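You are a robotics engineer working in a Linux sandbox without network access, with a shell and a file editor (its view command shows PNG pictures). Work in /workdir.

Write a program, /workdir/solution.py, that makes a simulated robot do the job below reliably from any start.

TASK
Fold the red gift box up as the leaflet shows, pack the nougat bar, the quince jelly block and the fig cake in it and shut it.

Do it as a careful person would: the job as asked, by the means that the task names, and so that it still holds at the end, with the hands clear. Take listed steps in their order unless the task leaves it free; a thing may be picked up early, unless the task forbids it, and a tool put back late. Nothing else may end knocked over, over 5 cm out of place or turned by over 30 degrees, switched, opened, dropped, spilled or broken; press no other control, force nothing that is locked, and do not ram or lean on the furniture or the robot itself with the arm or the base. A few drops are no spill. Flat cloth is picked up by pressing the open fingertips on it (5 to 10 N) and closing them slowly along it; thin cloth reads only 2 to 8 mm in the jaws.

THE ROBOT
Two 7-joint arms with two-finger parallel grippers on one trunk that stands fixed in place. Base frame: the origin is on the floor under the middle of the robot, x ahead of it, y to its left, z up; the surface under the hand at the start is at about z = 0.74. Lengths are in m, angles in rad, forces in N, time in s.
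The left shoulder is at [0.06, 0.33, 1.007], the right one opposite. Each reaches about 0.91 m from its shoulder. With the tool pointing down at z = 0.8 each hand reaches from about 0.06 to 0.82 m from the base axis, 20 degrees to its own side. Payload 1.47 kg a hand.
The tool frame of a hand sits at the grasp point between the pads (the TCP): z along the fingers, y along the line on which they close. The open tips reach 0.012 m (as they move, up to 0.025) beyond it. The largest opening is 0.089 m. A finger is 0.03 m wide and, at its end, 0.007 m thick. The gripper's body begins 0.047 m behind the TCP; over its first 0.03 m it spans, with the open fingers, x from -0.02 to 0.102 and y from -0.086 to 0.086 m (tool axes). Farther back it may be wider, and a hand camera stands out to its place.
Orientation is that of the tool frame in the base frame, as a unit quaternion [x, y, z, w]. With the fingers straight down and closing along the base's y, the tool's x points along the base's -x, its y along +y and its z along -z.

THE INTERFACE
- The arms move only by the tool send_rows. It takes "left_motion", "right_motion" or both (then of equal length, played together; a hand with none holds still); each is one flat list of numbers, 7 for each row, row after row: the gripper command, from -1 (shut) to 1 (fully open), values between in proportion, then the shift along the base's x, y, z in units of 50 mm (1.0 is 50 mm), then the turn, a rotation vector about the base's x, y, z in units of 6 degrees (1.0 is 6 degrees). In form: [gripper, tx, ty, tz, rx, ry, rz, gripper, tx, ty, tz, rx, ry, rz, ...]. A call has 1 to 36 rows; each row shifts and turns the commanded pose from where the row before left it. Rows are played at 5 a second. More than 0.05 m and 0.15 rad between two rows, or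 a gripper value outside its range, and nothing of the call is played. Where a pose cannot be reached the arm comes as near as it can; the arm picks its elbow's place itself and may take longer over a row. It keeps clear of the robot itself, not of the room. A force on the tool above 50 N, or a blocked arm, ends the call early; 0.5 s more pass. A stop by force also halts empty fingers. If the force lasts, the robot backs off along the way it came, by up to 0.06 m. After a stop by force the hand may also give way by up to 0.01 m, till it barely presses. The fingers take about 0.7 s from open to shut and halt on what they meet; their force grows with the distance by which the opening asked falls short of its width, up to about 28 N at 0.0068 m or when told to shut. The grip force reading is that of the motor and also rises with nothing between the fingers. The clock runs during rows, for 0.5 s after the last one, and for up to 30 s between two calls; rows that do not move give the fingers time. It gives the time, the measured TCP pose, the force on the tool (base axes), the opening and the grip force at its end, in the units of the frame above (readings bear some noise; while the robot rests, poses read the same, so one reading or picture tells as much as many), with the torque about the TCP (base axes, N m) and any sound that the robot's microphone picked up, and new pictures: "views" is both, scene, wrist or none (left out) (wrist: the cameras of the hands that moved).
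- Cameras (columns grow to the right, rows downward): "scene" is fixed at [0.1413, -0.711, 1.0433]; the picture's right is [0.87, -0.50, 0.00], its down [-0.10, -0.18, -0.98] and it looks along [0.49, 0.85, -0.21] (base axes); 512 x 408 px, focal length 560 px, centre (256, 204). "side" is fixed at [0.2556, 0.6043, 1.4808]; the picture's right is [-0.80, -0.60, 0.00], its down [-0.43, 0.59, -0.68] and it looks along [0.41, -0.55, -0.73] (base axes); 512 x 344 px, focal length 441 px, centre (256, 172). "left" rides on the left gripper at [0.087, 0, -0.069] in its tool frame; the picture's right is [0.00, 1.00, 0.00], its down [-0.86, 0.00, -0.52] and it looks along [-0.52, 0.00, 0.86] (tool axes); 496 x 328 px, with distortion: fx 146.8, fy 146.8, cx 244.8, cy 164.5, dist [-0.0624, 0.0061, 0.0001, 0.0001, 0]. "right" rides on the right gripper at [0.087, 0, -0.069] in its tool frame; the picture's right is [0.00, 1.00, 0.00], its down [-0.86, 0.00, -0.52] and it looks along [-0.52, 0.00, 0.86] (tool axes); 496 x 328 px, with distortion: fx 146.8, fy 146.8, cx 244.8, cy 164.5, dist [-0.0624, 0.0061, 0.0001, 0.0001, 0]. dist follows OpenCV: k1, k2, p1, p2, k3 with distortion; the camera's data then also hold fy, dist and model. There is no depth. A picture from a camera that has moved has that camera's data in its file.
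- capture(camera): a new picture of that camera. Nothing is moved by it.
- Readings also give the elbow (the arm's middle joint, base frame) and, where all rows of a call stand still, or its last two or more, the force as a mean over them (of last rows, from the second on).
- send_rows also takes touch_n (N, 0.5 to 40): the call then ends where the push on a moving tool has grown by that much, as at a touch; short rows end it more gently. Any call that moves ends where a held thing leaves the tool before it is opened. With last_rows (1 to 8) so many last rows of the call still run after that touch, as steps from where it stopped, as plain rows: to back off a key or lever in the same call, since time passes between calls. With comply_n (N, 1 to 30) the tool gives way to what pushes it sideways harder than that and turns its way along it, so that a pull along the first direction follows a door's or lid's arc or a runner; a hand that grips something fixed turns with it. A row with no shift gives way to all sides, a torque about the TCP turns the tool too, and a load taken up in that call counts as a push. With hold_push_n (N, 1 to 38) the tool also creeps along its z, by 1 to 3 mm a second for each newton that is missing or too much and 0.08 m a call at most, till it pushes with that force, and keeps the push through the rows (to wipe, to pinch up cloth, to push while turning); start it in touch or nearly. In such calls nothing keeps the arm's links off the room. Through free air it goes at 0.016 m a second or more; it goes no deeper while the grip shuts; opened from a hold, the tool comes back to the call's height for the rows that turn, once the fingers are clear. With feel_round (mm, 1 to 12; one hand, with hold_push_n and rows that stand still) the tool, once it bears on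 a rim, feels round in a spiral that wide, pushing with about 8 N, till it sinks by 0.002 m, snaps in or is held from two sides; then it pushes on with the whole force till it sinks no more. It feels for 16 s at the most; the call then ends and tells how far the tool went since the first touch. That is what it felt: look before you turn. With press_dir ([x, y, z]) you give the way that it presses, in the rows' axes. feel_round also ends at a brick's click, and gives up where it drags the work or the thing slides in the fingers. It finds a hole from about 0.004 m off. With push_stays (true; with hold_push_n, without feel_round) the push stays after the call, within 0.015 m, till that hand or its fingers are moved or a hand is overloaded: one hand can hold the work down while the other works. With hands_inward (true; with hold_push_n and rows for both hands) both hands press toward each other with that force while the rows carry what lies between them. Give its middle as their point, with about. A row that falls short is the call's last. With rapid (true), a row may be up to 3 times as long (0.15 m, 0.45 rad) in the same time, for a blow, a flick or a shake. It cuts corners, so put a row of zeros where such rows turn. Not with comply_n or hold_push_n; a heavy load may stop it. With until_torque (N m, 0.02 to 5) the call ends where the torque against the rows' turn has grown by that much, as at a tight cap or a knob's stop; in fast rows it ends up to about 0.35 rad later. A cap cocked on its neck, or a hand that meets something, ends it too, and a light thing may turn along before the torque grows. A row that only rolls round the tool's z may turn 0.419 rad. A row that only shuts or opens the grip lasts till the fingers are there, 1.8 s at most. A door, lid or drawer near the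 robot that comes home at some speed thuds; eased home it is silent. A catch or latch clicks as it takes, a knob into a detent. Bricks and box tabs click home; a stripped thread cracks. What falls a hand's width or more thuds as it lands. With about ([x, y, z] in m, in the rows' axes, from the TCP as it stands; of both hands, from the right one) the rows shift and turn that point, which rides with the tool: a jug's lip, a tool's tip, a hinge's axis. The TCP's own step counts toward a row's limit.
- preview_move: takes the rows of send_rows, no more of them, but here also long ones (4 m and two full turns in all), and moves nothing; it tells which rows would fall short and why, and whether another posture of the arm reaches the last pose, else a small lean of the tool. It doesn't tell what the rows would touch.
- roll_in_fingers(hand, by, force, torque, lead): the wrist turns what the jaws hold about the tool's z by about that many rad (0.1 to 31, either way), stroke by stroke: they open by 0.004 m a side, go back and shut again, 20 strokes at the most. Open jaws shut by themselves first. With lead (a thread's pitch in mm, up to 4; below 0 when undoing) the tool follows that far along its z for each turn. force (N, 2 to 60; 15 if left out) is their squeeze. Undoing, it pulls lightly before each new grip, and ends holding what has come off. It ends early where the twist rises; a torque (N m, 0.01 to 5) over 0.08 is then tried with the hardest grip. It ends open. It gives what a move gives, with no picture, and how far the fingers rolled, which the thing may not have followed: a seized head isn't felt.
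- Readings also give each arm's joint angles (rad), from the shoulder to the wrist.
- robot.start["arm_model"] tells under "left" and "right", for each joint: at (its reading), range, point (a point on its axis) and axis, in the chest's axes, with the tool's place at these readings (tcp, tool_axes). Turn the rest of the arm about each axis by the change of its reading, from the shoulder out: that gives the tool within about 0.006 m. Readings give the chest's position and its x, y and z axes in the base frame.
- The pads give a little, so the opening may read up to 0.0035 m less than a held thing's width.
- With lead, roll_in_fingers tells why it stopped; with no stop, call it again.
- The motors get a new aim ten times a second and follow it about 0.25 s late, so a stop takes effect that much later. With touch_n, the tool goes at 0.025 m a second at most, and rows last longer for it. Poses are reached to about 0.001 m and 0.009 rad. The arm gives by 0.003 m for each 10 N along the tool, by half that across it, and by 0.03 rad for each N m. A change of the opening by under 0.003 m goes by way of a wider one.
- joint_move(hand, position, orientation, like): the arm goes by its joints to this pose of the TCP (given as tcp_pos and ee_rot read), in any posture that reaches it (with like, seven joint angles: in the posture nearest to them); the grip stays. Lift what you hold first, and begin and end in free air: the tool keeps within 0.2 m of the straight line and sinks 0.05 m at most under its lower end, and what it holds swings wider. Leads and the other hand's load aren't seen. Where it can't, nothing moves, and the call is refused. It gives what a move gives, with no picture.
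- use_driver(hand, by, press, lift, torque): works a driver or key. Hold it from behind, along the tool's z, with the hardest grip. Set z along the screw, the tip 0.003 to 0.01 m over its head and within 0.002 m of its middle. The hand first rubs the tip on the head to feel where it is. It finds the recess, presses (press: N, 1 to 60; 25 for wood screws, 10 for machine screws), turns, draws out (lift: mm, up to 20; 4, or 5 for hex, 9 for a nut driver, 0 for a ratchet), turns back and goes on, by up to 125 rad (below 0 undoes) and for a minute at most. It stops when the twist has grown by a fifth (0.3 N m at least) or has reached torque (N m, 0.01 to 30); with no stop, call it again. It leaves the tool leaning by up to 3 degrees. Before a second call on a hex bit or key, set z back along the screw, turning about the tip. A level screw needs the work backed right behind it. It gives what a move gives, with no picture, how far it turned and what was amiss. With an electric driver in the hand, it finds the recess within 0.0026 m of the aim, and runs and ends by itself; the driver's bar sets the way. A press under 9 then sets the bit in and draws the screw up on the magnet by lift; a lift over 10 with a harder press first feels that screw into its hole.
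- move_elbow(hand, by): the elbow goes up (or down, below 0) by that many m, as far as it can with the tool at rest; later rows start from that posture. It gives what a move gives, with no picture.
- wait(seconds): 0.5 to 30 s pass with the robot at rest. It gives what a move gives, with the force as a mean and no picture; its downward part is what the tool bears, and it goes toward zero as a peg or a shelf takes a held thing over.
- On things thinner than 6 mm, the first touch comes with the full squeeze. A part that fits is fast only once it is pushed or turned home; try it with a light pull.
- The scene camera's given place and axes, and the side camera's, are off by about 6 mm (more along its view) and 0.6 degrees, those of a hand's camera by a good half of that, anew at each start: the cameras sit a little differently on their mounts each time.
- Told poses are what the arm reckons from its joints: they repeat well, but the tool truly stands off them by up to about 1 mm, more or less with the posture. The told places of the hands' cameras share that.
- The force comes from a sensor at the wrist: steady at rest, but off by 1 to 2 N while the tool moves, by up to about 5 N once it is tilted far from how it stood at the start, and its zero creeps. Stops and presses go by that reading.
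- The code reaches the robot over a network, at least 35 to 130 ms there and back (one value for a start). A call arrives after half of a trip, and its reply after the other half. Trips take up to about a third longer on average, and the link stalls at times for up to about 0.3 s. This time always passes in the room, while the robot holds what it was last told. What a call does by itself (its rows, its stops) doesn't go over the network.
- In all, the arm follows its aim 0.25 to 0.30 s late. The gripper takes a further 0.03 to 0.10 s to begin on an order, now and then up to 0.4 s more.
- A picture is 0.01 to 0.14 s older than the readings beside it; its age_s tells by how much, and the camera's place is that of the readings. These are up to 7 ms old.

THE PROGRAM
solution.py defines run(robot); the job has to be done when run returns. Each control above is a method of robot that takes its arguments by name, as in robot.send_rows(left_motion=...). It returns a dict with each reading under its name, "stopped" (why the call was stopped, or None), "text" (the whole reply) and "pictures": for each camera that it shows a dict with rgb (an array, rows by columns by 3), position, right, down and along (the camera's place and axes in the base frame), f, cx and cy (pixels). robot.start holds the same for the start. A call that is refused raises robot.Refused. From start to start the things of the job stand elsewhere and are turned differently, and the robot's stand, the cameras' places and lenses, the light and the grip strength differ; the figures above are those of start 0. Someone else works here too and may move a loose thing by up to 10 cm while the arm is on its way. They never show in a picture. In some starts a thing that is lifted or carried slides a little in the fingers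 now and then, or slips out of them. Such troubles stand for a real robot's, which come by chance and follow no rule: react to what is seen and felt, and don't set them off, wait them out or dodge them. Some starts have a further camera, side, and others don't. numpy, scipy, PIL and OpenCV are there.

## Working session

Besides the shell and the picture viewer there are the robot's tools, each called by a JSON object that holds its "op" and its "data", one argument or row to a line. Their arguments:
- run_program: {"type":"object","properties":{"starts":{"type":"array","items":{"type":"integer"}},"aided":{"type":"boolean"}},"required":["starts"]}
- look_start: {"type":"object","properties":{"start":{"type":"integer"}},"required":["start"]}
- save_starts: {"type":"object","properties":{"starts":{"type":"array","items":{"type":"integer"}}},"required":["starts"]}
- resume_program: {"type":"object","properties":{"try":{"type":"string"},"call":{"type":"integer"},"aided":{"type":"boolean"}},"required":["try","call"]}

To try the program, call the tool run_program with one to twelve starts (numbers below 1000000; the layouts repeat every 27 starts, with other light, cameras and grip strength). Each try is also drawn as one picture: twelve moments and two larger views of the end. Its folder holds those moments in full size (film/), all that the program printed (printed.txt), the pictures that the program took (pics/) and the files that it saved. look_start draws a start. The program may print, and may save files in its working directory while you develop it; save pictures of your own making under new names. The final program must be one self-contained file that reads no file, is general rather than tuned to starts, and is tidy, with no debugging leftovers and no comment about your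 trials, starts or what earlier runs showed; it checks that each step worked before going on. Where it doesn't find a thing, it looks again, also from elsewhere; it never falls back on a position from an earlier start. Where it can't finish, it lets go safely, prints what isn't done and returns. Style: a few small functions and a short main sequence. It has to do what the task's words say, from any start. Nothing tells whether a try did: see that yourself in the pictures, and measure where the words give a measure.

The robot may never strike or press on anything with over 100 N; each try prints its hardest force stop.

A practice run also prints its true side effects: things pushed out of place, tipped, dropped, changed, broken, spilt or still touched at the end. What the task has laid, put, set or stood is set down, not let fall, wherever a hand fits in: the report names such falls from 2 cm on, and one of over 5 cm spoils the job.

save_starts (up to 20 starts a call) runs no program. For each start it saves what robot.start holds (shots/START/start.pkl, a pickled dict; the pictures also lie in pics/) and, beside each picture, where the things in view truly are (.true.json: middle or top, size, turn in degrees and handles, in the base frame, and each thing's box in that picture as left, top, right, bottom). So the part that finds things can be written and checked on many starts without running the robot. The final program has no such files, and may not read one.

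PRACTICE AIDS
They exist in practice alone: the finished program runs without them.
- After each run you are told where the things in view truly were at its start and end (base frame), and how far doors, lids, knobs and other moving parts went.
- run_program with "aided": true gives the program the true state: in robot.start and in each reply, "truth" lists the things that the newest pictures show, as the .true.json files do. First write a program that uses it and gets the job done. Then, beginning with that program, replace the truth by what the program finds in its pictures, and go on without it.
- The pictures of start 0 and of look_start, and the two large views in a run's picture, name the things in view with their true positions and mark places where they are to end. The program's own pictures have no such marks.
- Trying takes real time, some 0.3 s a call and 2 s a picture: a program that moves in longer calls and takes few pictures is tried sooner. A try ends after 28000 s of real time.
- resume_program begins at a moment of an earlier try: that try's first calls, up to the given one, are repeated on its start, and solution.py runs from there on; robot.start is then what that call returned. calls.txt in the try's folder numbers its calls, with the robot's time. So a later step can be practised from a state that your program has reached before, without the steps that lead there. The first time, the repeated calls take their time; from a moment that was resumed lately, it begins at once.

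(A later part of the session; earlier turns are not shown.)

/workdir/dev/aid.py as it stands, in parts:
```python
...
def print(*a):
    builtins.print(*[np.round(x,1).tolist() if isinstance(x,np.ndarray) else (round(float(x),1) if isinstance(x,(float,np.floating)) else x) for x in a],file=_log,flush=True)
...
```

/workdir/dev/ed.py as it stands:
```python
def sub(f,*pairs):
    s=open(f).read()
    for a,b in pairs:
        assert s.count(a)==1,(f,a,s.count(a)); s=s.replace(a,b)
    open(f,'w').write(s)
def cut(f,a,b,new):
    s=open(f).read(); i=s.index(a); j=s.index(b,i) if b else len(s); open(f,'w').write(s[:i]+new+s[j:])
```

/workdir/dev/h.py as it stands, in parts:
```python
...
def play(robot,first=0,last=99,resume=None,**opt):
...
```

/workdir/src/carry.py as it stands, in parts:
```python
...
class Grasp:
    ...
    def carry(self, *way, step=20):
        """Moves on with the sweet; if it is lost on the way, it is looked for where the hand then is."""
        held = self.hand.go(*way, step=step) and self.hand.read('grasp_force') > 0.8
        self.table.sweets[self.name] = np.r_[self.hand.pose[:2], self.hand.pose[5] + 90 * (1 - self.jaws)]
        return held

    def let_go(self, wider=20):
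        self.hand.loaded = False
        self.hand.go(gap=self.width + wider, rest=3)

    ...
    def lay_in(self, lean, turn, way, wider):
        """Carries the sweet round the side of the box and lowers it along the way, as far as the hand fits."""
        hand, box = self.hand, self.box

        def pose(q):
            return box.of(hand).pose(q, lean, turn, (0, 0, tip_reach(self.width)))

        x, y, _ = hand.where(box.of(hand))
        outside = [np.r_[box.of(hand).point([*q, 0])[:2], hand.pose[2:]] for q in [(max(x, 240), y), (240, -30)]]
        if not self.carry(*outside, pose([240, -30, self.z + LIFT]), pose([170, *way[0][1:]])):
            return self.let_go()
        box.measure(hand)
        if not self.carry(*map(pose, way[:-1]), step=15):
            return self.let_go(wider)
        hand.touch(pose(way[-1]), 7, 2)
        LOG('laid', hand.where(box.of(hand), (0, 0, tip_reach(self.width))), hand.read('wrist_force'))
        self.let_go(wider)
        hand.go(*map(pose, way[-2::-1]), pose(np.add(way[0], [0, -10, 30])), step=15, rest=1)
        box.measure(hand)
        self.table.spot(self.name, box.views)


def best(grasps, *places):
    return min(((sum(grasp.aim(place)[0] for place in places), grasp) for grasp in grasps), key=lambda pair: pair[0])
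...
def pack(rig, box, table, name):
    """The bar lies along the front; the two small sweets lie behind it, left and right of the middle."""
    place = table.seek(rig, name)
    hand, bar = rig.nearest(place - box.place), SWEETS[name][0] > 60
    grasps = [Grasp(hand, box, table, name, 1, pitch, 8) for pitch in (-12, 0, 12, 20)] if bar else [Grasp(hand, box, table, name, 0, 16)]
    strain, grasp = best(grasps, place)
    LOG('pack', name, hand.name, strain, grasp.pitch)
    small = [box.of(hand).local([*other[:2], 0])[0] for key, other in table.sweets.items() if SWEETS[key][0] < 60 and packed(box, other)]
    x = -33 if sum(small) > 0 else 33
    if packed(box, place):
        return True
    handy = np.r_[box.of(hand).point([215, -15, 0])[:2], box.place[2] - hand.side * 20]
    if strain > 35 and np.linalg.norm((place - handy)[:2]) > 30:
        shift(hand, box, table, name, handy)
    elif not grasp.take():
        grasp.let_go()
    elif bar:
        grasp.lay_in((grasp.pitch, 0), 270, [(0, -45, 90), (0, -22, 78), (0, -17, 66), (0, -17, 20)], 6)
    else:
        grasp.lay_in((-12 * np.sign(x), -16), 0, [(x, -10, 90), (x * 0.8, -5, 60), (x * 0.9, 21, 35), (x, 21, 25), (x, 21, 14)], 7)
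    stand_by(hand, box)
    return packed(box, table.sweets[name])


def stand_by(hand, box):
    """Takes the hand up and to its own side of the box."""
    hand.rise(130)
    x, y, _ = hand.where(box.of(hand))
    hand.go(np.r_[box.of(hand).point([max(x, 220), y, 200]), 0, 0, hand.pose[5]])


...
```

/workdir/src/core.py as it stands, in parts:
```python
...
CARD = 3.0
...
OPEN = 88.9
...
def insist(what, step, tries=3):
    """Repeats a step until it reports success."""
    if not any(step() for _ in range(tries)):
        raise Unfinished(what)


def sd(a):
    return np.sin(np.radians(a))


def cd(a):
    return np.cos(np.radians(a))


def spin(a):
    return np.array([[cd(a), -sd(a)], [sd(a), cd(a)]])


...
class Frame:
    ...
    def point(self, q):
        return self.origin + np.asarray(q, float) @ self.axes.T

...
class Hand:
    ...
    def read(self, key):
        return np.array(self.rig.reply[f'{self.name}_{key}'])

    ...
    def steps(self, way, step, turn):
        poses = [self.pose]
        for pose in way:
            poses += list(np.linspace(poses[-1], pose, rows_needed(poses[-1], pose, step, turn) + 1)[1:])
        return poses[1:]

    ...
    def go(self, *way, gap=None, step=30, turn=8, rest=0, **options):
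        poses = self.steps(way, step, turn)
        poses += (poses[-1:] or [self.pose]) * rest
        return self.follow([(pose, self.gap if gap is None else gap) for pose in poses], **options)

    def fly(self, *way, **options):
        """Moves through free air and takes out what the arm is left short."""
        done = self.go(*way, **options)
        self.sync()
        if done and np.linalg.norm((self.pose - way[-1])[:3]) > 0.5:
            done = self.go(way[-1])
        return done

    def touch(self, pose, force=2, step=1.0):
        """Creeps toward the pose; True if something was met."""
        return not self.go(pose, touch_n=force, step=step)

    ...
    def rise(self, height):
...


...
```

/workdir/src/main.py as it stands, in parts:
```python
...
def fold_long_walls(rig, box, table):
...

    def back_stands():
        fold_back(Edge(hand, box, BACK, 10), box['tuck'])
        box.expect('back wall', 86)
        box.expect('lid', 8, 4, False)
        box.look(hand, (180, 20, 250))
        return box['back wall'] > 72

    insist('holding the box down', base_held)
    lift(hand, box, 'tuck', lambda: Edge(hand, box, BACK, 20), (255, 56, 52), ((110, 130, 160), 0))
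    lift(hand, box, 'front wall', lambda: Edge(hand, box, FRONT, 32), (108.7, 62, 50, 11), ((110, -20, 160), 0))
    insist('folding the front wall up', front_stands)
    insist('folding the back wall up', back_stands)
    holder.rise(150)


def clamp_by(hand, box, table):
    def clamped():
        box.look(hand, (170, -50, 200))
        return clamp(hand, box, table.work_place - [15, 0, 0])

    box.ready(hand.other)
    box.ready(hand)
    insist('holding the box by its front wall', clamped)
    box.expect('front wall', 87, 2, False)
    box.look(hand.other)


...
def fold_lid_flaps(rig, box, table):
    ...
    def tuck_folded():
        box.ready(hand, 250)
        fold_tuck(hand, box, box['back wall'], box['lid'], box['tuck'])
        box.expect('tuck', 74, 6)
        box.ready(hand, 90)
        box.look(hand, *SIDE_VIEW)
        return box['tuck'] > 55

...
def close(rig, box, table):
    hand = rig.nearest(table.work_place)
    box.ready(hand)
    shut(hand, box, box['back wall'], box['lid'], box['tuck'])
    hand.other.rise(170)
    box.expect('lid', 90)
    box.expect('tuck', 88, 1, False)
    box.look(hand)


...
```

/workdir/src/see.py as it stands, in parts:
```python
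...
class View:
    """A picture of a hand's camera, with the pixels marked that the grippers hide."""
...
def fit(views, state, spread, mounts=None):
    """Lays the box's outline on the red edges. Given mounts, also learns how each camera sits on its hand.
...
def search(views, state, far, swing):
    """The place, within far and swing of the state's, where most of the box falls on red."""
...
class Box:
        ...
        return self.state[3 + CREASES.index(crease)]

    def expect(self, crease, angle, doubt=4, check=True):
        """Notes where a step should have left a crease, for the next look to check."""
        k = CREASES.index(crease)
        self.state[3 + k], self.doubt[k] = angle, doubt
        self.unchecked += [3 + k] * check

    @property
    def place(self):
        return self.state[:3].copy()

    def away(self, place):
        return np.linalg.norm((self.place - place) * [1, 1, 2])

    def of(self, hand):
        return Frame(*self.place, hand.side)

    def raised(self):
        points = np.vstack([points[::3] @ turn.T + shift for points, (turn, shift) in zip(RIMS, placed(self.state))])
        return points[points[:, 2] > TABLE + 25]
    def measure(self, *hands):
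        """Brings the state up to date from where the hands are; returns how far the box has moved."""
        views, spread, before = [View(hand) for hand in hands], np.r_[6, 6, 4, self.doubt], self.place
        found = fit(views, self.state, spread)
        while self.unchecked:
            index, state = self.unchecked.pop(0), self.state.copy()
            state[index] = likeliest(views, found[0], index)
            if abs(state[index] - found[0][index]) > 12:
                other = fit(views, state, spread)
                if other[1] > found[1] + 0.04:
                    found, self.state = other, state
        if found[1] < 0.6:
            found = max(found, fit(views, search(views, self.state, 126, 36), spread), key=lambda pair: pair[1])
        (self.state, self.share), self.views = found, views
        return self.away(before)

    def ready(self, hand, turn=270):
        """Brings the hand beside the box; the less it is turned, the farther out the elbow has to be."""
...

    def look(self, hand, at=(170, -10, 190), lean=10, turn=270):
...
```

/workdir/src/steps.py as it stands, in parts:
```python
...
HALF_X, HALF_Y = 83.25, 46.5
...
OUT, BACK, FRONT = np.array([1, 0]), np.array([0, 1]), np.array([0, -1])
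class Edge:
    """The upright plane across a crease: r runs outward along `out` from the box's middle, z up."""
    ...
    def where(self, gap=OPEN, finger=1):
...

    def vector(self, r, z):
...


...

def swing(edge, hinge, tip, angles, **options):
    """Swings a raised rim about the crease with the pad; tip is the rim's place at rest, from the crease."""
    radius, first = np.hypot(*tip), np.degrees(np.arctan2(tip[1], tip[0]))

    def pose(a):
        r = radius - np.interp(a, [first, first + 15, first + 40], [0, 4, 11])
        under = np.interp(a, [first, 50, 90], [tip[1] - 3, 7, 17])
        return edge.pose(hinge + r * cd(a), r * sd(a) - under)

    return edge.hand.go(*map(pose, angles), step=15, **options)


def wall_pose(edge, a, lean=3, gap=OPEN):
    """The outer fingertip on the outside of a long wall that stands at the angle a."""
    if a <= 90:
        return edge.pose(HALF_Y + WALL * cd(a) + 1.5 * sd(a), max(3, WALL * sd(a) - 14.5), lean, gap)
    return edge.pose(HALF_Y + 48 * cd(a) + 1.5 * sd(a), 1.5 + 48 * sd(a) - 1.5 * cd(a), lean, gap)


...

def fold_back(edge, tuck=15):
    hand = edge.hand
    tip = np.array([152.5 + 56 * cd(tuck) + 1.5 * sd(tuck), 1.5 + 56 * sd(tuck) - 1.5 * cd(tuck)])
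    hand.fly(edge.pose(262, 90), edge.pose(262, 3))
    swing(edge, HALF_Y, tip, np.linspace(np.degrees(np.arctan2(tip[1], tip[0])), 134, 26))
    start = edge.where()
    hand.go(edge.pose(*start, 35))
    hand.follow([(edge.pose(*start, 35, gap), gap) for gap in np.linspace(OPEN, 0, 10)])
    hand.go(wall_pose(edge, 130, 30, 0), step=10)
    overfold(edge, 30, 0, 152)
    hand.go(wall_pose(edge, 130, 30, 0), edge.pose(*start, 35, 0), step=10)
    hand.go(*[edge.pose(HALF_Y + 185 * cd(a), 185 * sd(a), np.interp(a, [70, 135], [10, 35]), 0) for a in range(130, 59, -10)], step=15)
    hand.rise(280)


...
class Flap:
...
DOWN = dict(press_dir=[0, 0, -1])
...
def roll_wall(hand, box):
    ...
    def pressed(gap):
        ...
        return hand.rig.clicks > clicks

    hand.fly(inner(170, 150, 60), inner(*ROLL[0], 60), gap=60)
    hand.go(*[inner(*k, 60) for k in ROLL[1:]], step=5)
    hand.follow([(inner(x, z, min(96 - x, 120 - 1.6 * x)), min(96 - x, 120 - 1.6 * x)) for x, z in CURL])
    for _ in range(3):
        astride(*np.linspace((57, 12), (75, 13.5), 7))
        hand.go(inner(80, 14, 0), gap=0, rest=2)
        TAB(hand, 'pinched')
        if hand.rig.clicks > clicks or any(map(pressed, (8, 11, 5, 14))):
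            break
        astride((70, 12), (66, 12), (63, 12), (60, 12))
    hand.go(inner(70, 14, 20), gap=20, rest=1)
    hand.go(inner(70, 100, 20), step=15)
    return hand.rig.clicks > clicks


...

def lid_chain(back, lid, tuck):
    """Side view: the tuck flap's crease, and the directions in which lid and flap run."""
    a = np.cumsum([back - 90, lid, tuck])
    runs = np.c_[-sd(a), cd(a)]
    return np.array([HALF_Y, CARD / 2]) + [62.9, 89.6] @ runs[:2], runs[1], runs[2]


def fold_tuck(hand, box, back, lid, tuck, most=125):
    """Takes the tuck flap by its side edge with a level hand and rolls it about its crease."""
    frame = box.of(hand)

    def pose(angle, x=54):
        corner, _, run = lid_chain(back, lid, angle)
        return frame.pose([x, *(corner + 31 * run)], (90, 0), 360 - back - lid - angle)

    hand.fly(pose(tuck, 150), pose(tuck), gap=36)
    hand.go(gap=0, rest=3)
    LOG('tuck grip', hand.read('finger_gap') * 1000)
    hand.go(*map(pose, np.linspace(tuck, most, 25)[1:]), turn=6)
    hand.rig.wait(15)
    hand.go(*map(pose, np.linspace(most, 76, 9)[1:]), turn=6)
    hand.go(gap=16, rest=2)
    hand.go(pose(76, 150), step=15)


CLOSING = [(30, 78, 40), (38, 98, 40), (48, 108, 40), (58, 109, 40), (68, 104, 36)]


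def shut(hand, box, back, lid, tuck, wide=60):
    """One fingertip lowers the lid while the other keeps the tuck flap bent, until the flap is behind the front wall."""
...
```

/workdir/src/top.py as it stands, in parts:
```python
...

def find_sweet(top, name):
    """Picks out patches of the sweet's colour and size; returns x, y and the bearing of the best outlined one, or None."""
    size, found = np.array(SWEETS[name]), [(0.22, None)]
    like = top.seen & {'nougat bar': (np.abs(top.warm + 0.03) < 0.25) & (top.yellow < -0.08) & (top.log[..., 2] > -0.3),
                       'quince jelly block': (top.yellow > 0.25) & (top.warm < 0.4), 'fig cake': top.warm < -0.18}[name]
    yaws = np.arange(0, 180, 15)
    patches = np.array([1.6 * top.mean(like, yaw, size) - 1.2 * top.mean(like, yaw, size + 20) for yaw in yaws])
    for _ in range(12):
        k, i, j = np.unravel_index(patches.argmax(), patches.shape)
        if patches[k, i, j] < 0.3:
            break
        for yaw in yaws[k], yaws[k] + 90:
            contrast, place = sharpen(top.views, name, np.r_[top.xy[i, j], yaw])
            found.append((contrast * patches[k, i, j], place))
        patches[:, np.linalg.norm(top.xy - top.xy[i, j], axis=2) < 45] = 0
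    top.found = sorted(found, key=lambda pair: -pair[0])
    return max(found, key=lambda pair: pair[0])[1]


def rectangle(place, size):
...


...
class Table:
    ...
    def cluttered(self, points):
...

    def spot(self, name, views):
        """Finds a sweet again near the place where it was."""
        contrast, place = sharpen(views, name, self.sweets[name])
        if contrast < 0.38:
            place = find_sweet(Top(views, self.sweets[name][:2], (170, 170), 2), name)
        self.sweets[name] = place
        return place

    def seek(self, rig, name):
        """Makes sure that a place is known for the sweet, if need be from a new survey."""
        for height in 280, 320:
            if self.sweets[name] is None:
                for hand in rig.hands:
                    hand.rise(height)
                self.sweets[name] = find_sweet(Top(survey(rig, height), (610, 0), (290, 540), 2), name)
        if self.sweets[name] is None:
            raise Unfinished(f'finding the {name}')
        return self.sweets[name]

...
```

```bash
cd /workdir; cut -c1-170 runs/055_start28/log.txt | grep -v "^\[[0-9]*\] J" | head -90
```

```text
[14] survey [476.0, 35.0, 149.0] [0.7, 0.1, -0.6] [1.0, 0.0, 0.0] [-1.0, -0.0, -1.0] [1.0, -1.0, -2.0]
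[14] == make_room 16.8
[14] front 354.0 [470.0, 70.0, -90.0]
[19] spot nou [412.0, -255.0, 139.0] [0.2, -1.5, 0.2]
[22] spot nou [412.0, -255.0, 139.0] [0.5, -1.8, -0.5]
[40] spot qui [594.0, -206.0, 20.0] [-0.2, -1.0, 0.2]
[42] spot qui [594.0, -206.0, 20.0] [-0.5, -0.5, -1.2]
[61] lr [476, 35, -211] err [0.5, -0.3, -0.6] 0.88 
[64] felt -1.0 -1.1
[68] lr [496, 35, -180] err [0.2, -0.1, -0.4] 0.97 
[75] lr [496, 35, -180] err [-0.4, -1.7, -0.5] 0.71 
[78] felt -1.1 -1.1
[83] lr [469, 68, -90] err [1.1, -0.5, -0.4] 0.96 
[83] == fold_long_walls 130.4
[97] l [470, 69, -90] err [0.9, 0.8, -0.5] 0.97 
[110] l [469, 69, -89] err [1.1, 0.3, -0.7] 0.96 tuck=19 
[123] l [471, 69, -91] err [0.9, 0.1, 0.1] 0.98 front=21 
[142] l [471, 68, -91] err [0.7, 0.9, -0.6] 0.87 front=87 rfe=-10(0) lfe=-11(0) 
[156] l [470, 68, -91] err [1.3, 0.3, 0.2] 0.69 back=86 rfe=-10(0) rbe=-8(-0) lfe=0 
[157] == fold_sides 306.2
[165] r [469, 67, -91] err [1.0, -0.8, -0.3] 0.71 front=90 rfe=-10(0) rbe=-8(-0) lfe=-11(0) 
[173] l [456, 70, -91] err [-0.1, 0.5, -0.1] 0.72 front=87 rfe=-10(0) rbe=-8(-0) lfe=-11(0) 
[184] pinch 12.6 1.0 [1.4, 1.3, -0.5]
[189] l [458, 71, -91] err [0.4, -0.9, 0.1] 0.78 rfe=-10(0) rbe=-8(-0) lfe=96(93) 
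[196] pinch 11.8 0.8 [1.5, 1.1, -0.4]
[201] l [458, 72, -91] err [0.9, -1.7, 0.2] 0.86 rfe=-10(0) rbe=-8(-0) lbe=93 
[211] l [458, 72, -91] err [-0.2, -1.3, -0.2] 0.85 rfe=-10(0) rbe=-0 
[219] r [456, 71, -89] err [2.1, -0.7, -0.9] 0.72 rfe=-10(0) 
[230] pinch 11.8 0.0 [1.0, -0.6, 0.3]
[235] r [458, 71, -89] err [0.1, 0.2, -0.3] 0.74 rfe=95 
[242] pinch 11.8 1.1 [1.1, -1.1, 0.1]
[247] r [458, 71, -89] err [1.4, -0.8, -0.5] 0.85 rbe=93 
[264] r [459, 73, -89] err [1.2, -0.3, -0.1] 0.88 riw=20 
[286] pinched [90.2, 69.7, 110.4] tab [77.0, 4.0] F/B 87.1 85.3 ears 89.7 89.7 pad [76.0, 2.8, 13.1] g 9.6 21.2 F [4.0, -0.7, -0.1] box [460.0, 72.0, 742.0] -89.0 1
[288] HEARD click
[289] press8 [90.4, 90.4, 89.0] tab [75.8, 1.6] F/B 86.4 85.1 ears 90.0 90.0 pad [74.9, 3.5, 9.3] g 10.0 5.5 F [10.1, -5.1, 22.1] box [460.0, 72.0, 741.0] -89.0 0
[301] r [458, 72, -89] err [0.9, 0.6, -0.4] 0.91 front=90 rfe=89(93) rbe=89(93) row=90 rwt=90 riw=89 
[308] l [456, 69, -90] err [0.2, -0.1, -0.9] 0.94 front=87 
[323] l [458, 69, -91] err [-0.1, -2.4, -0.1] 0.96 liw=17 
[345] pinched [90.1, 68.9, 111.1] tab [76.9, 4.1] F/B 87.3 85.0 ears 89.6 89.6 pad [75.5, 2.1, 12.9] g 9.2 23.5 F [6.2, 0.3, 0.4] box [460.0, 69.0, 742.0] -91.0 1
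[347] HEARD click
[348] press8 [90.4, 80.2, 99.4] tab [76.1, 2.8] F/B 86.5 85.0 ears 91.1 90.8 pad [74.4, 2.8, 9.6] g 9.6 5.0 F [11.2, -4.9, 21.7] box [460.0, 69.0, 741.0] -91.0 0
[360] l [459, 69, -91] err [0.6, -1.7, -0.2] 0.91 rfe=93 rbe=93 lfe=89(92) lbe=89(93) low=90 lwt=82(90) liw=97(90) 
[360] == pack_sweets 729.8
[360] pack nougat bar right 2.5 0
[366] spot nou [471.0, -270.0, -180.0] [0.0, 0.0, -0.8]
[369] spot nou [471.0, -270.0, -180.0] [0.8, -0.5, 0.0]
[379] r [459, 69, -91] err [65.2, 35.1, -30.3] 0.69 rfe=89(93) rbe=89(93) lfe=92 lbe=93 lwt=82(90) liw=90 
[380] LIMIT r [0.6, 0.7, 0.3, 1.5, -0.2, 1.0, 3.0]
[381] laid [-1.2, -16.6, 51.2] [-0.3, -0.4, -0.5]
[384] r [479, 74, -92] err [162.4, 34.7, -71.7] 0.05 back=82(87) rfe=93 rbe=93 lfe=89(92) lbe=89(93) lwt=82(90) liw=97(90) 
[384] spot nou [507.0, 113.0, 71.0] None
[402] pack nougat bar left 12.0 0
[408] spot nou [507.0, 113.0, 71.0] [127.2, 423.0, -71.0]
[410] STOP stopped in row 2 (left hand): the force on the tool passed its limit at 66 N (the readings are from after the  [1.3, 1.0, 1.8] [-0.7, 0.0, 0.5]
[411] spot nou [507.0, 113.0, 71.0] [126.0, 423.0, -70.2]
[412] STOP stopped in row 3 (left hand): the force on the tool passed its limit at 50 N (the readings are from after the  [-0.3, 0.6, 0.0] [-0.5, -0.5, 0.0]
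[416] NOTE left hand out of reach, approached as far as the arm can: row 4 (row 4: the arm is stretched; short by 0.018 m and 0.017 rad)
[416] pack nougat bar left 11.2 0
[422] spot nou [507.0, 113.0, 71.0] [128.0, 424.0, -70.2]
[424] STOP stopped in row 1 (left hand): the force on the tool passed its limit at 56 N (the readings are from after the  [-0.1, -1.5, 4.6] [-0.5, 0.0, 0.5]
[425] spot nou [507.0, 113.0, 71.0] [125.0, 545.8, 17.5]
[428] NOTE left hand out of reach, approached as far as the arm can: row 5 (row 5: the arm is stretched; short by 0.017 m and 0.0 rad)
[428] pack nougat bar left 19.0 12
[434] spot nou [507.0, 113.0, 71.0] [133.5, 422.5, -71.0]
[437] STOP stopped in row 3 (left hand): the force on the tool passed its limit at 50 N (the readings are from after the  [-0.2, 7.6, 1.6] [-0.2, 0.0, 0.1]
[437] NOTE left hand out of reach, approached as far as the arm can: row 3 (row 3: the arm is stretched; short by 0.025 m and 0.052 rad)
[437] pack nougat bar left 10.9 0
[443] spot nou [507.0, 113.0, 71.0] [128.2, 424.0, -70.2]
[445] STOP stopped in row 1 (left hand): the force on the tool passed its limit at 58 N (the readings are from after the  [1.3, -0.9, 3.6] [-0.5, 0.3, -0.4]
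[446] spot nou [507.0, 113.0, 71.0] [126.2, 422.8, -69.2]
[451] NOTE left hand out of reach, approached as far as the arm can: row 5 (row 5: the arm is stretched; short by 0.019 m and 0.0 rad)
[451] pack nougat bar left 11.2 0
[456] spot nou [507.0, 113.0, 71.0] [277.8, 378.5, 14.8]
[459] NOTE left hand out of reach, approached as far as the arm can: row 4 (row 4: the arm is stretched; short by 0.017 m and 0.0 rad)
[459] pack nougat bar left 63.0 20
[463] NOTE left hand out of reach, approached as far as the arm can: row 11 (row 11: the arm is stretched; short by 0.02 m and 0.017 rad)
[464] NOTE left hand out of reach, approached as far as the arm can: row 1 (row 1: the arm is stretched; short by 0.02 m and 0.017 rad)
[465] spot nou [507.0, 113.0, 71.0] [126.2, 423.8, -70.2]
[469] NOTE left hand out of reach, approached as far as the arm can: row 1 (row 1: the arm is stretched; short by 0.02 m and 0.087 rad)
[469] Traceback (most recent call last):
  File "/workdir/dev/h.py", line 100, in play
    checkpoint(rig,box,table); log('==',stage.__name__,rig.reply['t']); stage(rig,box,table)
                                                                        ~~~~~^^^^^^^^^^^^^^^
  File "/workdir/src/main.py", line 137, in pack_sweets
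    insist(f'packing the {name}', lambda: pack(rig, box, table, name), 7)
    ~~~~~~^^^^^^^^^^^^^^^^^^^^^^^^^^^^^^^^^^^^^^^^^^^^^^^^^^^^^^^^^^^^^^^
  File "/workdir/src/core.py", line 24, in insist
    raise Unfinished(what)
core.Unfinished: packing the nougat bar
```

```bash
cd /workdir; cut -c1-190 runs/050_start9/log.txt | sed -n '/== pack/,$p' | head -60; ls runs/050_start9; python3 - <<'E'
import json,glob
for f in glob.glob('/workdir/runs/050_start9/*.txt'):
    print(f, len(open(f).read()))
E
```

```text
[283] == pack_sweets 631.7
[283] pack nougat bar right 1.2 0
[288] spot nou [556.0, -184.0, 45.0] [-64.0, -51.0, -49.0]
[290] spot nou [556.0, -184.0, 45.0] [-41.0, -32.0, -35.0]
[295] take from 283 True right 1 0 45.0 30.0 2.6 [0.1, 0.0, -0.6]
[298] laid [-0.9, -19.2, 46.3] [0.3, 0.0, 0.8]
[304] r [492, 84, -88] err [-1.1, 0.2, 1.5] 0.89 
[304] pack quince jelly block right 41.6 16
[309] spot qui [729.0, -168.0, -45.0] [1.0, 0.0, -1.0]
[312] spot qui [729.0, -168.0, -45.0] [10.0, 3.0, -29.0]
[317] take from 304 True right 1 12 135.0 38.1 1.9 [-0.2, 0.0, -0.8]
[321] pack quince jelly block right 16.6 16
[326] spot qui [481.0, -115.0, 92.0] [-0.0, -1.6, -2.0]
[328] spot qui [481.0, -115.0, 92.0] [-4.0, 0.0, 34.0]
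[333] take from 321 True right 0 16 2.0 56.1 2.7 [0.3, -0.2, -1.0]
[336] laid [32.5, 20.6, 16.2] [0.4, 0.2, -1.0]
[342] r [492, 84, -88] err [1.9, -1.0, -0.9] 0.89 
[342] pack fig cake left 5.3 16
[347] spot fig [667.0, 328.0, -143.0] [1.0, 2.0, -1.0]
[350] spot fig [667.0, 328.0, -143.0] [-1.0, 3.0, 31.0]
[355] take from 342 True left 0 16 307.0 56.1 2.5 [0.4, -0.5, -0.1]
[358] laid [32.0, 22.4, 21.1] [0.4, -0.1, 0.4]
[364] l [492, 85, -88] err [0.5, -1.6, 0.2] 0.90 
[364] == fold_lid_flaps 793.7
[369] steady True
[371] r [492, 85, -88] err [0.9, -1.6, -0.3] 0.85 
[383] r [495, 84, -88] err [-0.6, -1.9, 0.7] 0.73 tuck=74 
[394] r [495, 84, -88] err [-0.2, -2.3, 0.1] 0.72 back=91 rwing=89 
[401] steady True
[403] l [495, 85, -88] err [0.6, 1.1, -0.0] 0.75 rwt=94(88) riw=86(91) 
[415] l [495, 87, -87] err [0.9, 0.8, 0.5] 0.76 lwing=90 
[415] == close 935.3
[417] l [495, 87, -87] err [-0.4, -0.2, -0.0] 0.90 
[418] NOTE left hand out of reach, approached as far as the arm can: row 11 (row 11: the arm is stretched; short by 0.018 m and 0.0 rad)
[419] NOTE left hand out of reach, approached as far as the arm can: row 1 (row 1: the arm is stretched; short by 0.012 m and 0.0 rad)
[420] NOTE left hand out of reach, approached as far as the arm can: row 2 (row 2: the arm is stretched; short by 0.02 m and 0.0 rad)
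[427] STOP stopped in row 4 (left hand): the held thing left the tool; the commanded pose is now the measured one [0.5, -0.5, 3.0] [-3.3, -3.1, 27.0]
[437] l [492, 87, -84] err [-0.9, -0.8, -0.7] 0.88 front=85(89) lid=84 tuck=94(88) 
[437] == end 986.4
calls.txt
ck104.pkl
ck14.pkl
ck283.pkl
ck364.pkl
ck40.pkl
ck415.pkl
ck437.pkl
film
film.png
log.txt
pics
printed.txt
solution.py
views.pkl
/workdir/runs/050_start9/log.txt 4346
/workdir/runs/050_start9/calls.txt 9281
/workdir/runs/050_start9/printed.txt 0
```

View /workdir/runs/050_start9/film.png

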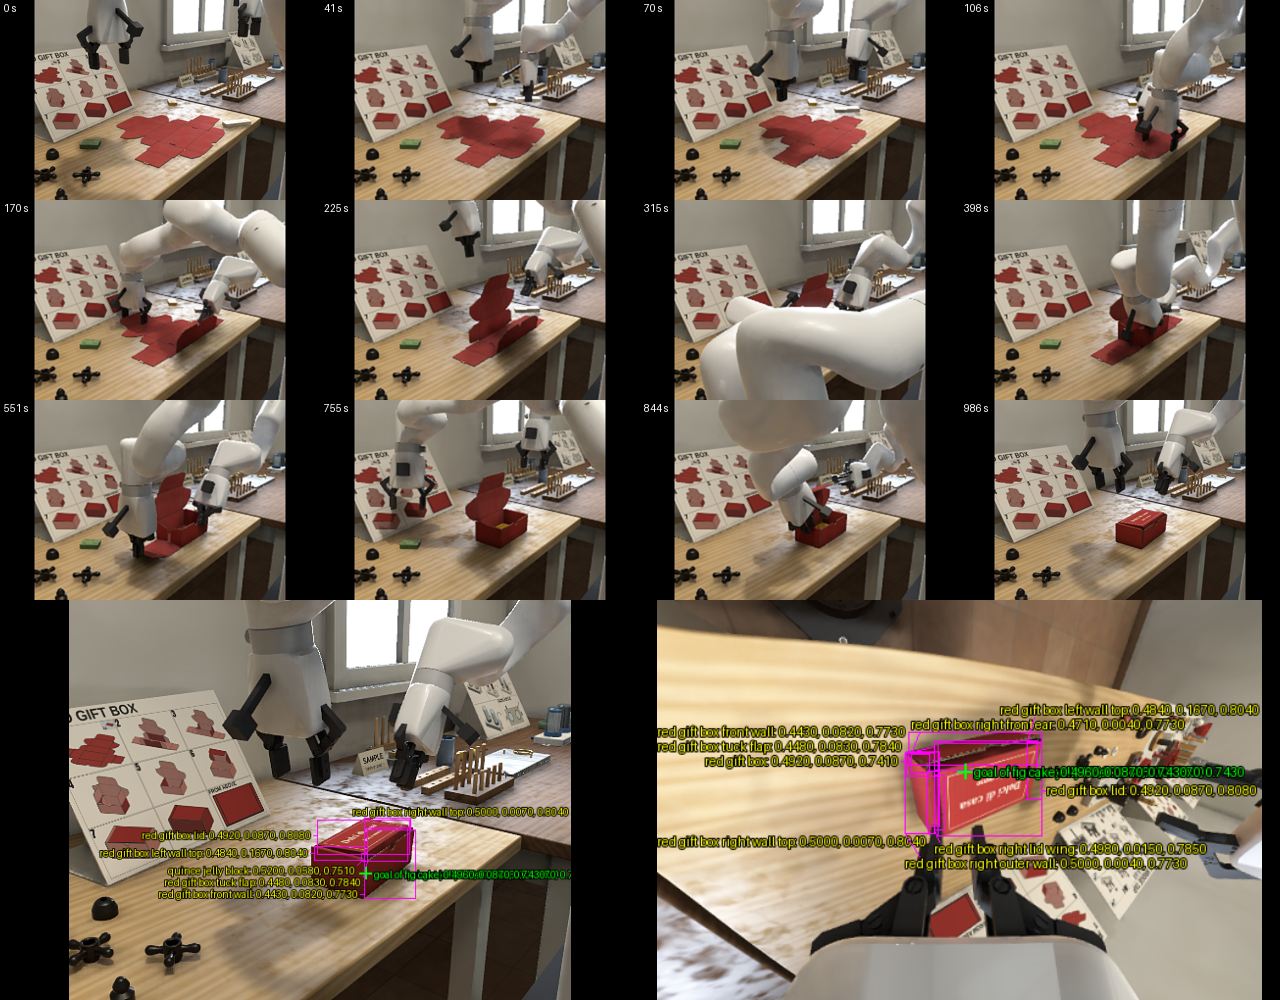

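```bash
cd /workdir; cat dev/model.py | head -90; grep -n "0, -17\|0, -19" dev/bak/src05*/carry.py
```

```text
import numpy as np, cv2
from scipy.spatial.transform import Rotation as Rot
from scipy.spatial import ConvexHull, cKDTree
def sd(a): return np.sin(np.radians(a))
def cd(a): return np.cos(np.radians(a))
def sym(h): return h+[(-x,y) for x,y in h[::-1]]
def mir(p,sx,sy=1): return [(sx*x,sy*y) for x,y in p]
EAR=[(80,49.5),(119,49.5),(122,53),(122,91),(97,106),(80,106.5)]
WING=[(72,112),(80,113),(97,120),(110,130),(126,149),(126,171.5),(72,192.5)]
# name: parent, hinge point, outward direction, outline
PANELS={'base':(None,None,None,sym([(83.25,-46.5),(83.25,46.5)])),
 'front':('base',(0,-46.5),(0,-1),sym([(80,-46.5),(80,-108.7)])),
 'back':('base',(0,46.5),(0,1),sym([(80,46.5),(80,109.4)])),
 'lid':('back',(0,109.4),(0,1),sym([(72,109.4),(72,199)])),
 'tuck':('lid',(0,199),(0,1),sym([(67.5,199),(67.5,237),(65,246),(58.5,252.5),(49.5,255)]))}
for s,n in ((1,'r'),(-1,'l')):
    PANELS[n+'fe']=('front',(80*s,0),(s,0),mir(EAR,s,-1))
    PANELS[n+'be']=('back',(80*s,0),(s,0),mir(EAR,s))
    PANELS[n+'wing']=('lid',(72*s,0),(s,0),mir(WING,s))
    PANELS[n+'out']=('base',(83.25*s,0),(s,0),mir([(83.25,-47),(146.3,-47),(146.3,47),(83.25,47)],s))
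    PANELS[n+'top']=(n+'out',(146.3*s,0),(s,0),mir([(146.3,-43.5),(153.1,-43.5),(153.1,43.5),(146.3,43.5)],s))
    PANELS[n+'in']=(n+'top',(153.1*s,0),(s,0),mir([(153.1,-43.3),(213,-40.5),(213,40.5),(153.1,43.3)],s))
def fk(ang):
    T={}
    for n,(par,h,d,_) in PANELS.items():
        if par is None: T[n]=(np.eye(3),np.zeros(3)); continue
        R=Rot.from_rotvec(np.array([d[1],-d[0],0.])*np.radians(ang.get(n,0))).as_matrix(); c=np.array([*h,1.5])
        Rp,tp=T[par]; T[n]=(Rp@R,Rp@(c-R@c)+tp)
    return T
def bx(x,y,z): return [(a,b,c) for a in x for b in y for c in z]
def pieces(gap=0):
    g=gap/2; a=np.arccos((g-8.2)/55); dz=55*np.sin(a)-54.4; out=[]
    for s in (1,-1):
        f=lambda P:[(x,s*(g+y),z+dz) for x,y,z in P]
        out.append(('pad',f(bx((-15,15),(0,6.5),(-18,24.5)))))
        out.append(('fback',f(bx((-11,11),(0,12),(-18,4)))))
        out.append(('froot',f([(x,y,z) for x in (-16,16) for y,z in [(0,-18),(16,-16),(34,-33),(33,-43),(5,-30)]])))
        m=(g+27+35)/2+22
        out.append(('knuckle',[(x,s*y,z) for x in (-8,8) for y,z in [(g+27,-30+dz),(g+36,-36+dz),(m+6,-55+dz/2),(m,-85),(35,-91)]]))
    out.append(('body',bx((-20,20),(-53,53),(-47,))+bx((-24,24),(-53,53),(-110,))+bx((-38,38),(-48,48),(-145,))))
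    out.append(('bbox',bx((-47,-22),(-15,15),(-120,-82))))
    out.append(('cam',bx((78,112),(-14,14),(-98,-64))))
    out.append(('strut',bx((22,30),(-5,5),(-130,-120))+bx((85,90),(-5,5),(-95,-85))))
    out.append(('wrist',[(42*cd(t),42*sd(t),z) for t in range(0,360,30) for z in (-145,-290)]))
    return [(n,np.array(p,float)) for n,p in out]
_c={}
def samples(gap):
    if gap not in _c:
        P=[];N=[]
        for n,p in pieces(gap):
            for t in ConvexHull(p).simplices:
                a,b,c=p[t]; k=int(max(np.linalg.norm(a-b),np.linalg.norm(a-c),np.linalg.norm(b-c))/(2 if n in('pad','fback') else 4))+1
                q=[a+(b-a)*i/k+(c-a)*j/k for i in range(k+1) for j in range(k+1-i)]; P+=q; N+=[n]*len(q)
        P,i=np.unique(np.round(P,0),axis=0,return_index=True); _c[gap]=(P,np.array(N)[i])
    return _c[gap]
def lean(az,tilt,cam):
    z=-np.array([sd(tilt)*cd(az),sd(tilt)*sd(az),cd(tilt)])
    R0=Rot.from_matrix([[cd(cam),sd(cam),0],[sd(cam),-cd(cam),0],[0,0,-1]])
    return Rot.from_rotvec(np.radians(tilt)*np.array([-sd(az),cd(az),0]))*R0
def hand(tip,R,gap=0,at=(0,0,24.5)): return (np.array(tip,float)-R.apply(at),R,gap)
def polydist(Q,poly):
    poly=np.array(poly,float); a=poly; e=np.roll(poly,-1,0)-a
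    d=Q[:,None]-a; t=np.clip((d*e).sum(-1)/(e*e).sum(-1),0,1)
    D=np.linalg.norm(d-t[...,None]*e,axis=-1).min(1)
    cr=e[:,0]*d[...,1]-e[:,1]*d[...,0]
    return np.where((cr>=0).all(1)|(cr<=0).all(1),0,D)
def clear(h,ang,lim=12):
    P,N=samples(h[2]); W=h[1].apply(P)+h[0]; out={}
    for n,(R,t) in fk(ang).items():
        Q=(W-t)@R; m=np.abs(Q[:,2]-1.5)<lim+2
        if m.any():
            D=np.hypot(polydist(Q[m,:2],PANELS[n][3]),np.maximum(np.abs(Q[m,2]-1.5)-1.5,0))
            for part in set(N[m][D<lim]): out[n+'/'+part]=round(D[N[m]==part].min())
    for part in set(N[W[:,2]<lim]): out['table/'+part]=round(W[N==part,2].min())
    return out
def between(a,b):
    A=a[1].apply(samples(a[2])[0])+a[0]; B=b[1].apply(samples(b[2])[0])+b[0]
    d,i=cKDTree(A).query(B); k=d.argmin(); return round(d[k]),str(samples(a[2])[1][i[k]]),str(samples(b[2])[1][k])
def sweep(name,states,lim=10):
    best={}; hh=(999,)
    for ang,hs in states:
        for i,h in enumerate(hs):
            for k,v in clear(h,ang,lim).items(): best[f'{i}:{k}']=min(v,best.get(f'{i}:{k}',99))
        if len(hs)==2: hh=min(hh,between(*hs))
    print(name,'| hands',hh,'|',' '.join(f'{k}={v}' for k,v in sorted(best.items()) if not k.endswith(('table/pad','base/pad'))))
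dev/bak/src051/carry.py:127:        grasp.lay_in((grasp.pitch, 0), 270, [(0, -45, 90), (0, -22, 78), (0, -17, 66), (0, -17, 20)], 6)
dev/bak/src055/carry.py:136:        grasp.lay_in((grasp.pitch, 0), 270, [(0, -45, 90), (0, -22, 78), (0, -17, 66), (0, -17, 20)], 6)
```

```bash
cd /workdir
python3 - <<'E'
import sys; sys.path.insert(0,'dev')
from ed import *
cut('src/steps.py','def swing(','def wall_pose','''def lid_chain(back, lid, tuck):
    """Side view: the tuck flap's crease, and the directions in which lid and flap run."""
    a = np.cumsum([back - 90, lid, tuck])
    runs = np.c_[-sd(a), cd(a)]
    return np.array([HALF_Y, CARD / 2]) + [62.9, 89.6] @ runs[:2], runs[1], runs[2]


def swing(edge, angles, last, back_to=None):
    """Swings back wall, lid and tuck flap up together by the flap's rim. The pad only ever slides outward on them,
    since friction toward the box would bend the lid's crease."""
    corner, _, run = lid_chain(*angles)
    rim = corner + 56 * run + spin(-90) @ run * CARD / 2 - [HALF_Y, 0]
    radius, first, under = np.hypot(*rim), np.degrees(np.arctan2(rim[1], rim[0])), min(rim[1] - 3, 28)

    def pose(a):
        b = min(a, 60)
        r = radius - np.interp(b - first, [0, 1, 20, 50], [1.5, 3.5, 2.5, 1]) + (a - b) / 14
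        y, z = spin(a - b) @ (r * cd(b), r * sd(b) - under)
        return edge.pose(HALF_Y + y, max(z, 3))

    start = pose(first - 5 * (rim[1] > 50)) + np.r_[edge.vector(9, 0), 0, 0, 0]
    edge.hand.fly(start + [0, 0, 70, 0, 0, 0], start)
    edge.hand.go(*map(pose, np.r_[first - 5 * (rim[1] > 50), first, np.linspace(first + 1, last, int(last - first) // 4)]), step=15)
    if back_to:
        edge.hand.go(*map(pose, np.linspace(last, back_to, 8)), pose(back_to) + np.r_[edge.vector(25, 0), 0, 0, 0], step=15)


''')
cut('src/steps.py','def lid_chain(back, lid, tuck):\n    """Side view: the tuck flap\'s crease, and the directions in which lid and flap run."""\n    a = np.cumsum([back - 90, lid, tuck])\n    runs = np.c_[-sd(a), cd(a)]\n    return np.array([HALF_Y, CARD / 2]) + [62.9, 89.6] @ runs[:2], runs[1], runs[2]\n\n\ndef fold_tuck','def fold_tuck','')
sub('src/steps.py',('''def fold_back(edge, tuck=15):
    hand = edge.hand
    tip = np.array([152.5 + 56 * cd(tuck) + 1.5 * sd(tuck), 1.5 + 56 * sd(tuck) - 1.5 * cd(tuck)])
    hand.fly(edge.pose(262, 90), edge.pose(262, 3))
    swing(edge, HALF_Y, tip, np.linspace(np.degrees(np.arctan2(tip[1], tip[0])), 134, 26))
''','''def fold_back(edge, angles):
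    hand = edge.hand
    swing(edge, angles, 142)
    PEEK(hand, 'swung')
'''),
('''        TAB(hand, 'pinched')
        if hand.rig.clicks > clicks or any(map(pressed, (8, 11, 5, 14))):
            break
''','''        TAB(hand, 'pinched')
        if hand.read('finger_gap') * 1000 > 25:
            break
        if hand.rig.clicks > clicks or any(map(pressed, (8, 11, 5, 14))):
            pressed(11.5)
            break
'''))
sub('src/main.py',('''    def back_stands():
        fold_back(Edge(hand, box, BACK, 10), box['tuck'])
        box.expect('back wall', 86)
        box.expect('lid', 8, 4, False)
''','''    def back_raised():
        swing(Edge(hand, box, BACK, 10), box.lid_angles, 56, 24)
        hand.rise(170)
        box.expect('back wall', 14, 8)
        box.expect('lid', 2, 3, False)
        box.look(hand, (120, 120, 200), 0)
        return box['back wall'] + box['lid'] > 6

    def back_stands():
        fold_back(Edge(hand, box, BACK, 10), box.lid_angles)
        box.expect('back wall', 86)
        box.expect('lid', 6, 6)
'''),
("""    insist('folding the back wall up', back_stands)""","""    insist('lifting the back wall', back_raised)
    insist('folding the back wall up', back_stands)"""),
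("box['back wall'], box['lid'], box['tuck'])\n        box.expect('tuck', 74","*box.lid_angles)\n        box.expect('tuck', 74"),
("shut(hand, box, box['back wall'], box['lid'], box['tuck'])","shut(hand, box, *box.lid_angles)"),
('''    box.ready(hand.other)
    box.ready(hand)
    box.look(hand)
''','''    stand_by(hand.other, box)
    stand_by(hand, box)
    box.measure(*rig.hands)
'''))
sub('src/see.py',('''    def away(self, place):''','''    @property
    def lid_angles(self):
        return self['back wall'], self['lid'], self['tuck']

    def away(self, place):'''),
('''        if found[1] < 0.6:
            found = max(found, fit(views, search(views, self.state, 126, 36), spread), key=lambda pair: pair[1])
''','''        if found[1] < 0.55:
            other = fit(views, search(views, self.state, 126, 36), spread)
            found = other if other[1] > max(found[1] + 0.15, 0.6) else found
        if found[1] < 0.3:
            found = self.state, found[1]
'''))
sub('src/carry.py',('''        box.measure(hand)
        if not self.carry(*map(pose, way[:-1]), step=15):
            return self.let_go(wider)
        hand.touch(pose(way[-1]), 7, 2)
''','''        box.measure(hand.other)
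        if not self.carry(*map(pose, way[:-1]), step=15):
            return self.let_go(wider)
        hand.touch(pose(way[-1]), 3.5, 2)
'''),
('''        hand.go(*map(pose, way[-2::-1]), pose(np.add(way[0], [0, -10, 30])), step=15, rest=1)
        box.measure(hand)
        self.table.spot(self.name, box.views)
''','''        hand.go(*map(pose, way[-2::-1]), pose(np.add(way[0], [0, -10, 30])), step=15, rest=1)
        laid = np.r_[box.of(hand).point(way[-1])[:2], box.place[2]]
        self.table.sweets[self.name] = laid
        if self.table.spot(self.name, [View(hand)]) is None:
            self.table.sweets[self.name] = laid
'''),
("grasp.lay_in((grasp.pitch, 0), 270, [(0, -45, 90), (0, -22, 78), (0, -17, 66), (0, -17, 20)], 6)","grasp.lay_in((grasp.pitch, -9), 270, [(0, -40, 90), (0, -19, 78), (0, -15, 54), (0, -15, 25)], 5)"),
("(x * 0.9, 21, 35), (x, 21, 25), (x, 21, 14)]","(x * 0.9, 22, 35), (x, 22, 27), (x, 22, 12)]"),
('''    """Takes the hand up and to its own side of the box."""
    hand.rise(130)
    x, y, _ = hand.where(box.of(hand))
    hand.go(np.r_[box.of(hand).point([max(x, 220), y, 200]), 0, 0, hand.pose[5]])
''','''    """Takes the hand up and to its own side of the box, from where its camera sees it."""
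    hand.rise(130)
    x, y, _ = hand.where(box.of(hand))
    hand.go(np.r_[box.of(hand).point([max(x, 200), y, 200]), 0, 0, hand.pose[5]], gap=OPEN)
    box.ready(hand)
'''),
('''    stand_by(hand, box)
    return packed''','''    stand_by(hand, box)
    box.measure(*rig.hands)
    return packed'''))
E
grep -n "def lid_chain" src/steps.py; sed -n '/^def fold_back/,/^PINCH/p' src/steps.py
```

```text
86:def lid_chain(back, lid, tuck):
def fold_back(edge, angles):
    hand = edge.hand
    swing(edge, angles, 142)
    PEEK(hand, 'swung')
    start = edge.where()
    hand.go(edge.pose(*start, 35))
    hand.follow([(edge.pose(*start, 35, gap), gap) for gap in np.linspace(OPEN, 0, 10)])
    hand.go(wall_pose(edge, 130, 30, 0), step=10)
    overfold(edge, 30, 0, 152)
    hand.go(wall_pose(edge, 130, 30, 0), edge.pose(*start, 35, 0), step=10)
    hand.go(*[edge.pose(HALF_Y + 185 * cd(a), 185 * sd(a), np.interp(a, [70, 135], [10, 35]), 0) for a in range(130, 59, -10)], step=15)
    hand.rise(280)


PINCH = [(-4, 14.5, 37), (6, 14.5, 37), (12, 8.5, 31), (16, 5.5, 28), (20, 4.5, 23), (23, 3, 19), (25, 3, 15.5)]
```

```bash
cd /workdir; python3 - <<'E'
import sys; sys.path.insert(0,'dev')
from ed import *
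sub('src/top.py',('''def find_sweet(top, name):
    """Picks out patches of the sweet's colour and size; returns x, y and the bearing of the best outlined one, or None."""''','''def find_sweet(top, name, free=lambda place: True):
    """Picks out patches of the sweet's colour and size; returns x, y and the bearing of the best outlined one, or None."""'''),
('''            found.append((contrast * patches[k, i, j], place))''','''            found.append((contrast * patches[k, i, j] * (1 if free(place) else 0.4), place))'''),
('''    def spot(self, name, views):''','''    def free(self, place):
        return self.cluttered(rectangle(place, (20, 20))) < 0.5

    def spot(self, name, views):'''),
("(170, 170), 2), name)","(170, 170), 2), name, self.free)"),
("(610, 0), (290, 540), 2), name)\n        if","(610, 0), (290, 540), 2), name, self.free)\n        if"))
E
python3 dev/fake.py 0 2 6 12 1 2>&1 | cut -c1-200
cat > solution.py <<'E'
import sys; sys.path.insert(0,'/workdir/dev')
from h import *
def run(robot): play(robot)
E
rm -rf dev/bak/src059; cp -r src dev/bak/src059
```

```text
0 [572  85 -66] 1023 434 {'back_raised': 704, 'fold_back': 704} 402 nr1 qr5 fl39 fl19
2 [569 -12 -90] 1051 452 {'pry': 701, 'back_raised': 709, 'fold_back': 709} 402 nr2 qr45 qr22 fl36 fl19
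6 [ 484   46 -106] 1018 433 {'back_raised': 708, 'fold_back': 707} 353 nr2 qr42 qr14 fl5
12 [480  -4 -78] 1014 428 {'back_raised': 708, 'fold_back': 707} 353 nr2 qr23 fl25
1 [476  35 149] 1037 438 {'back_raised': 708, 'fold_back': 707} 353 nr0 qr5 fl7
```

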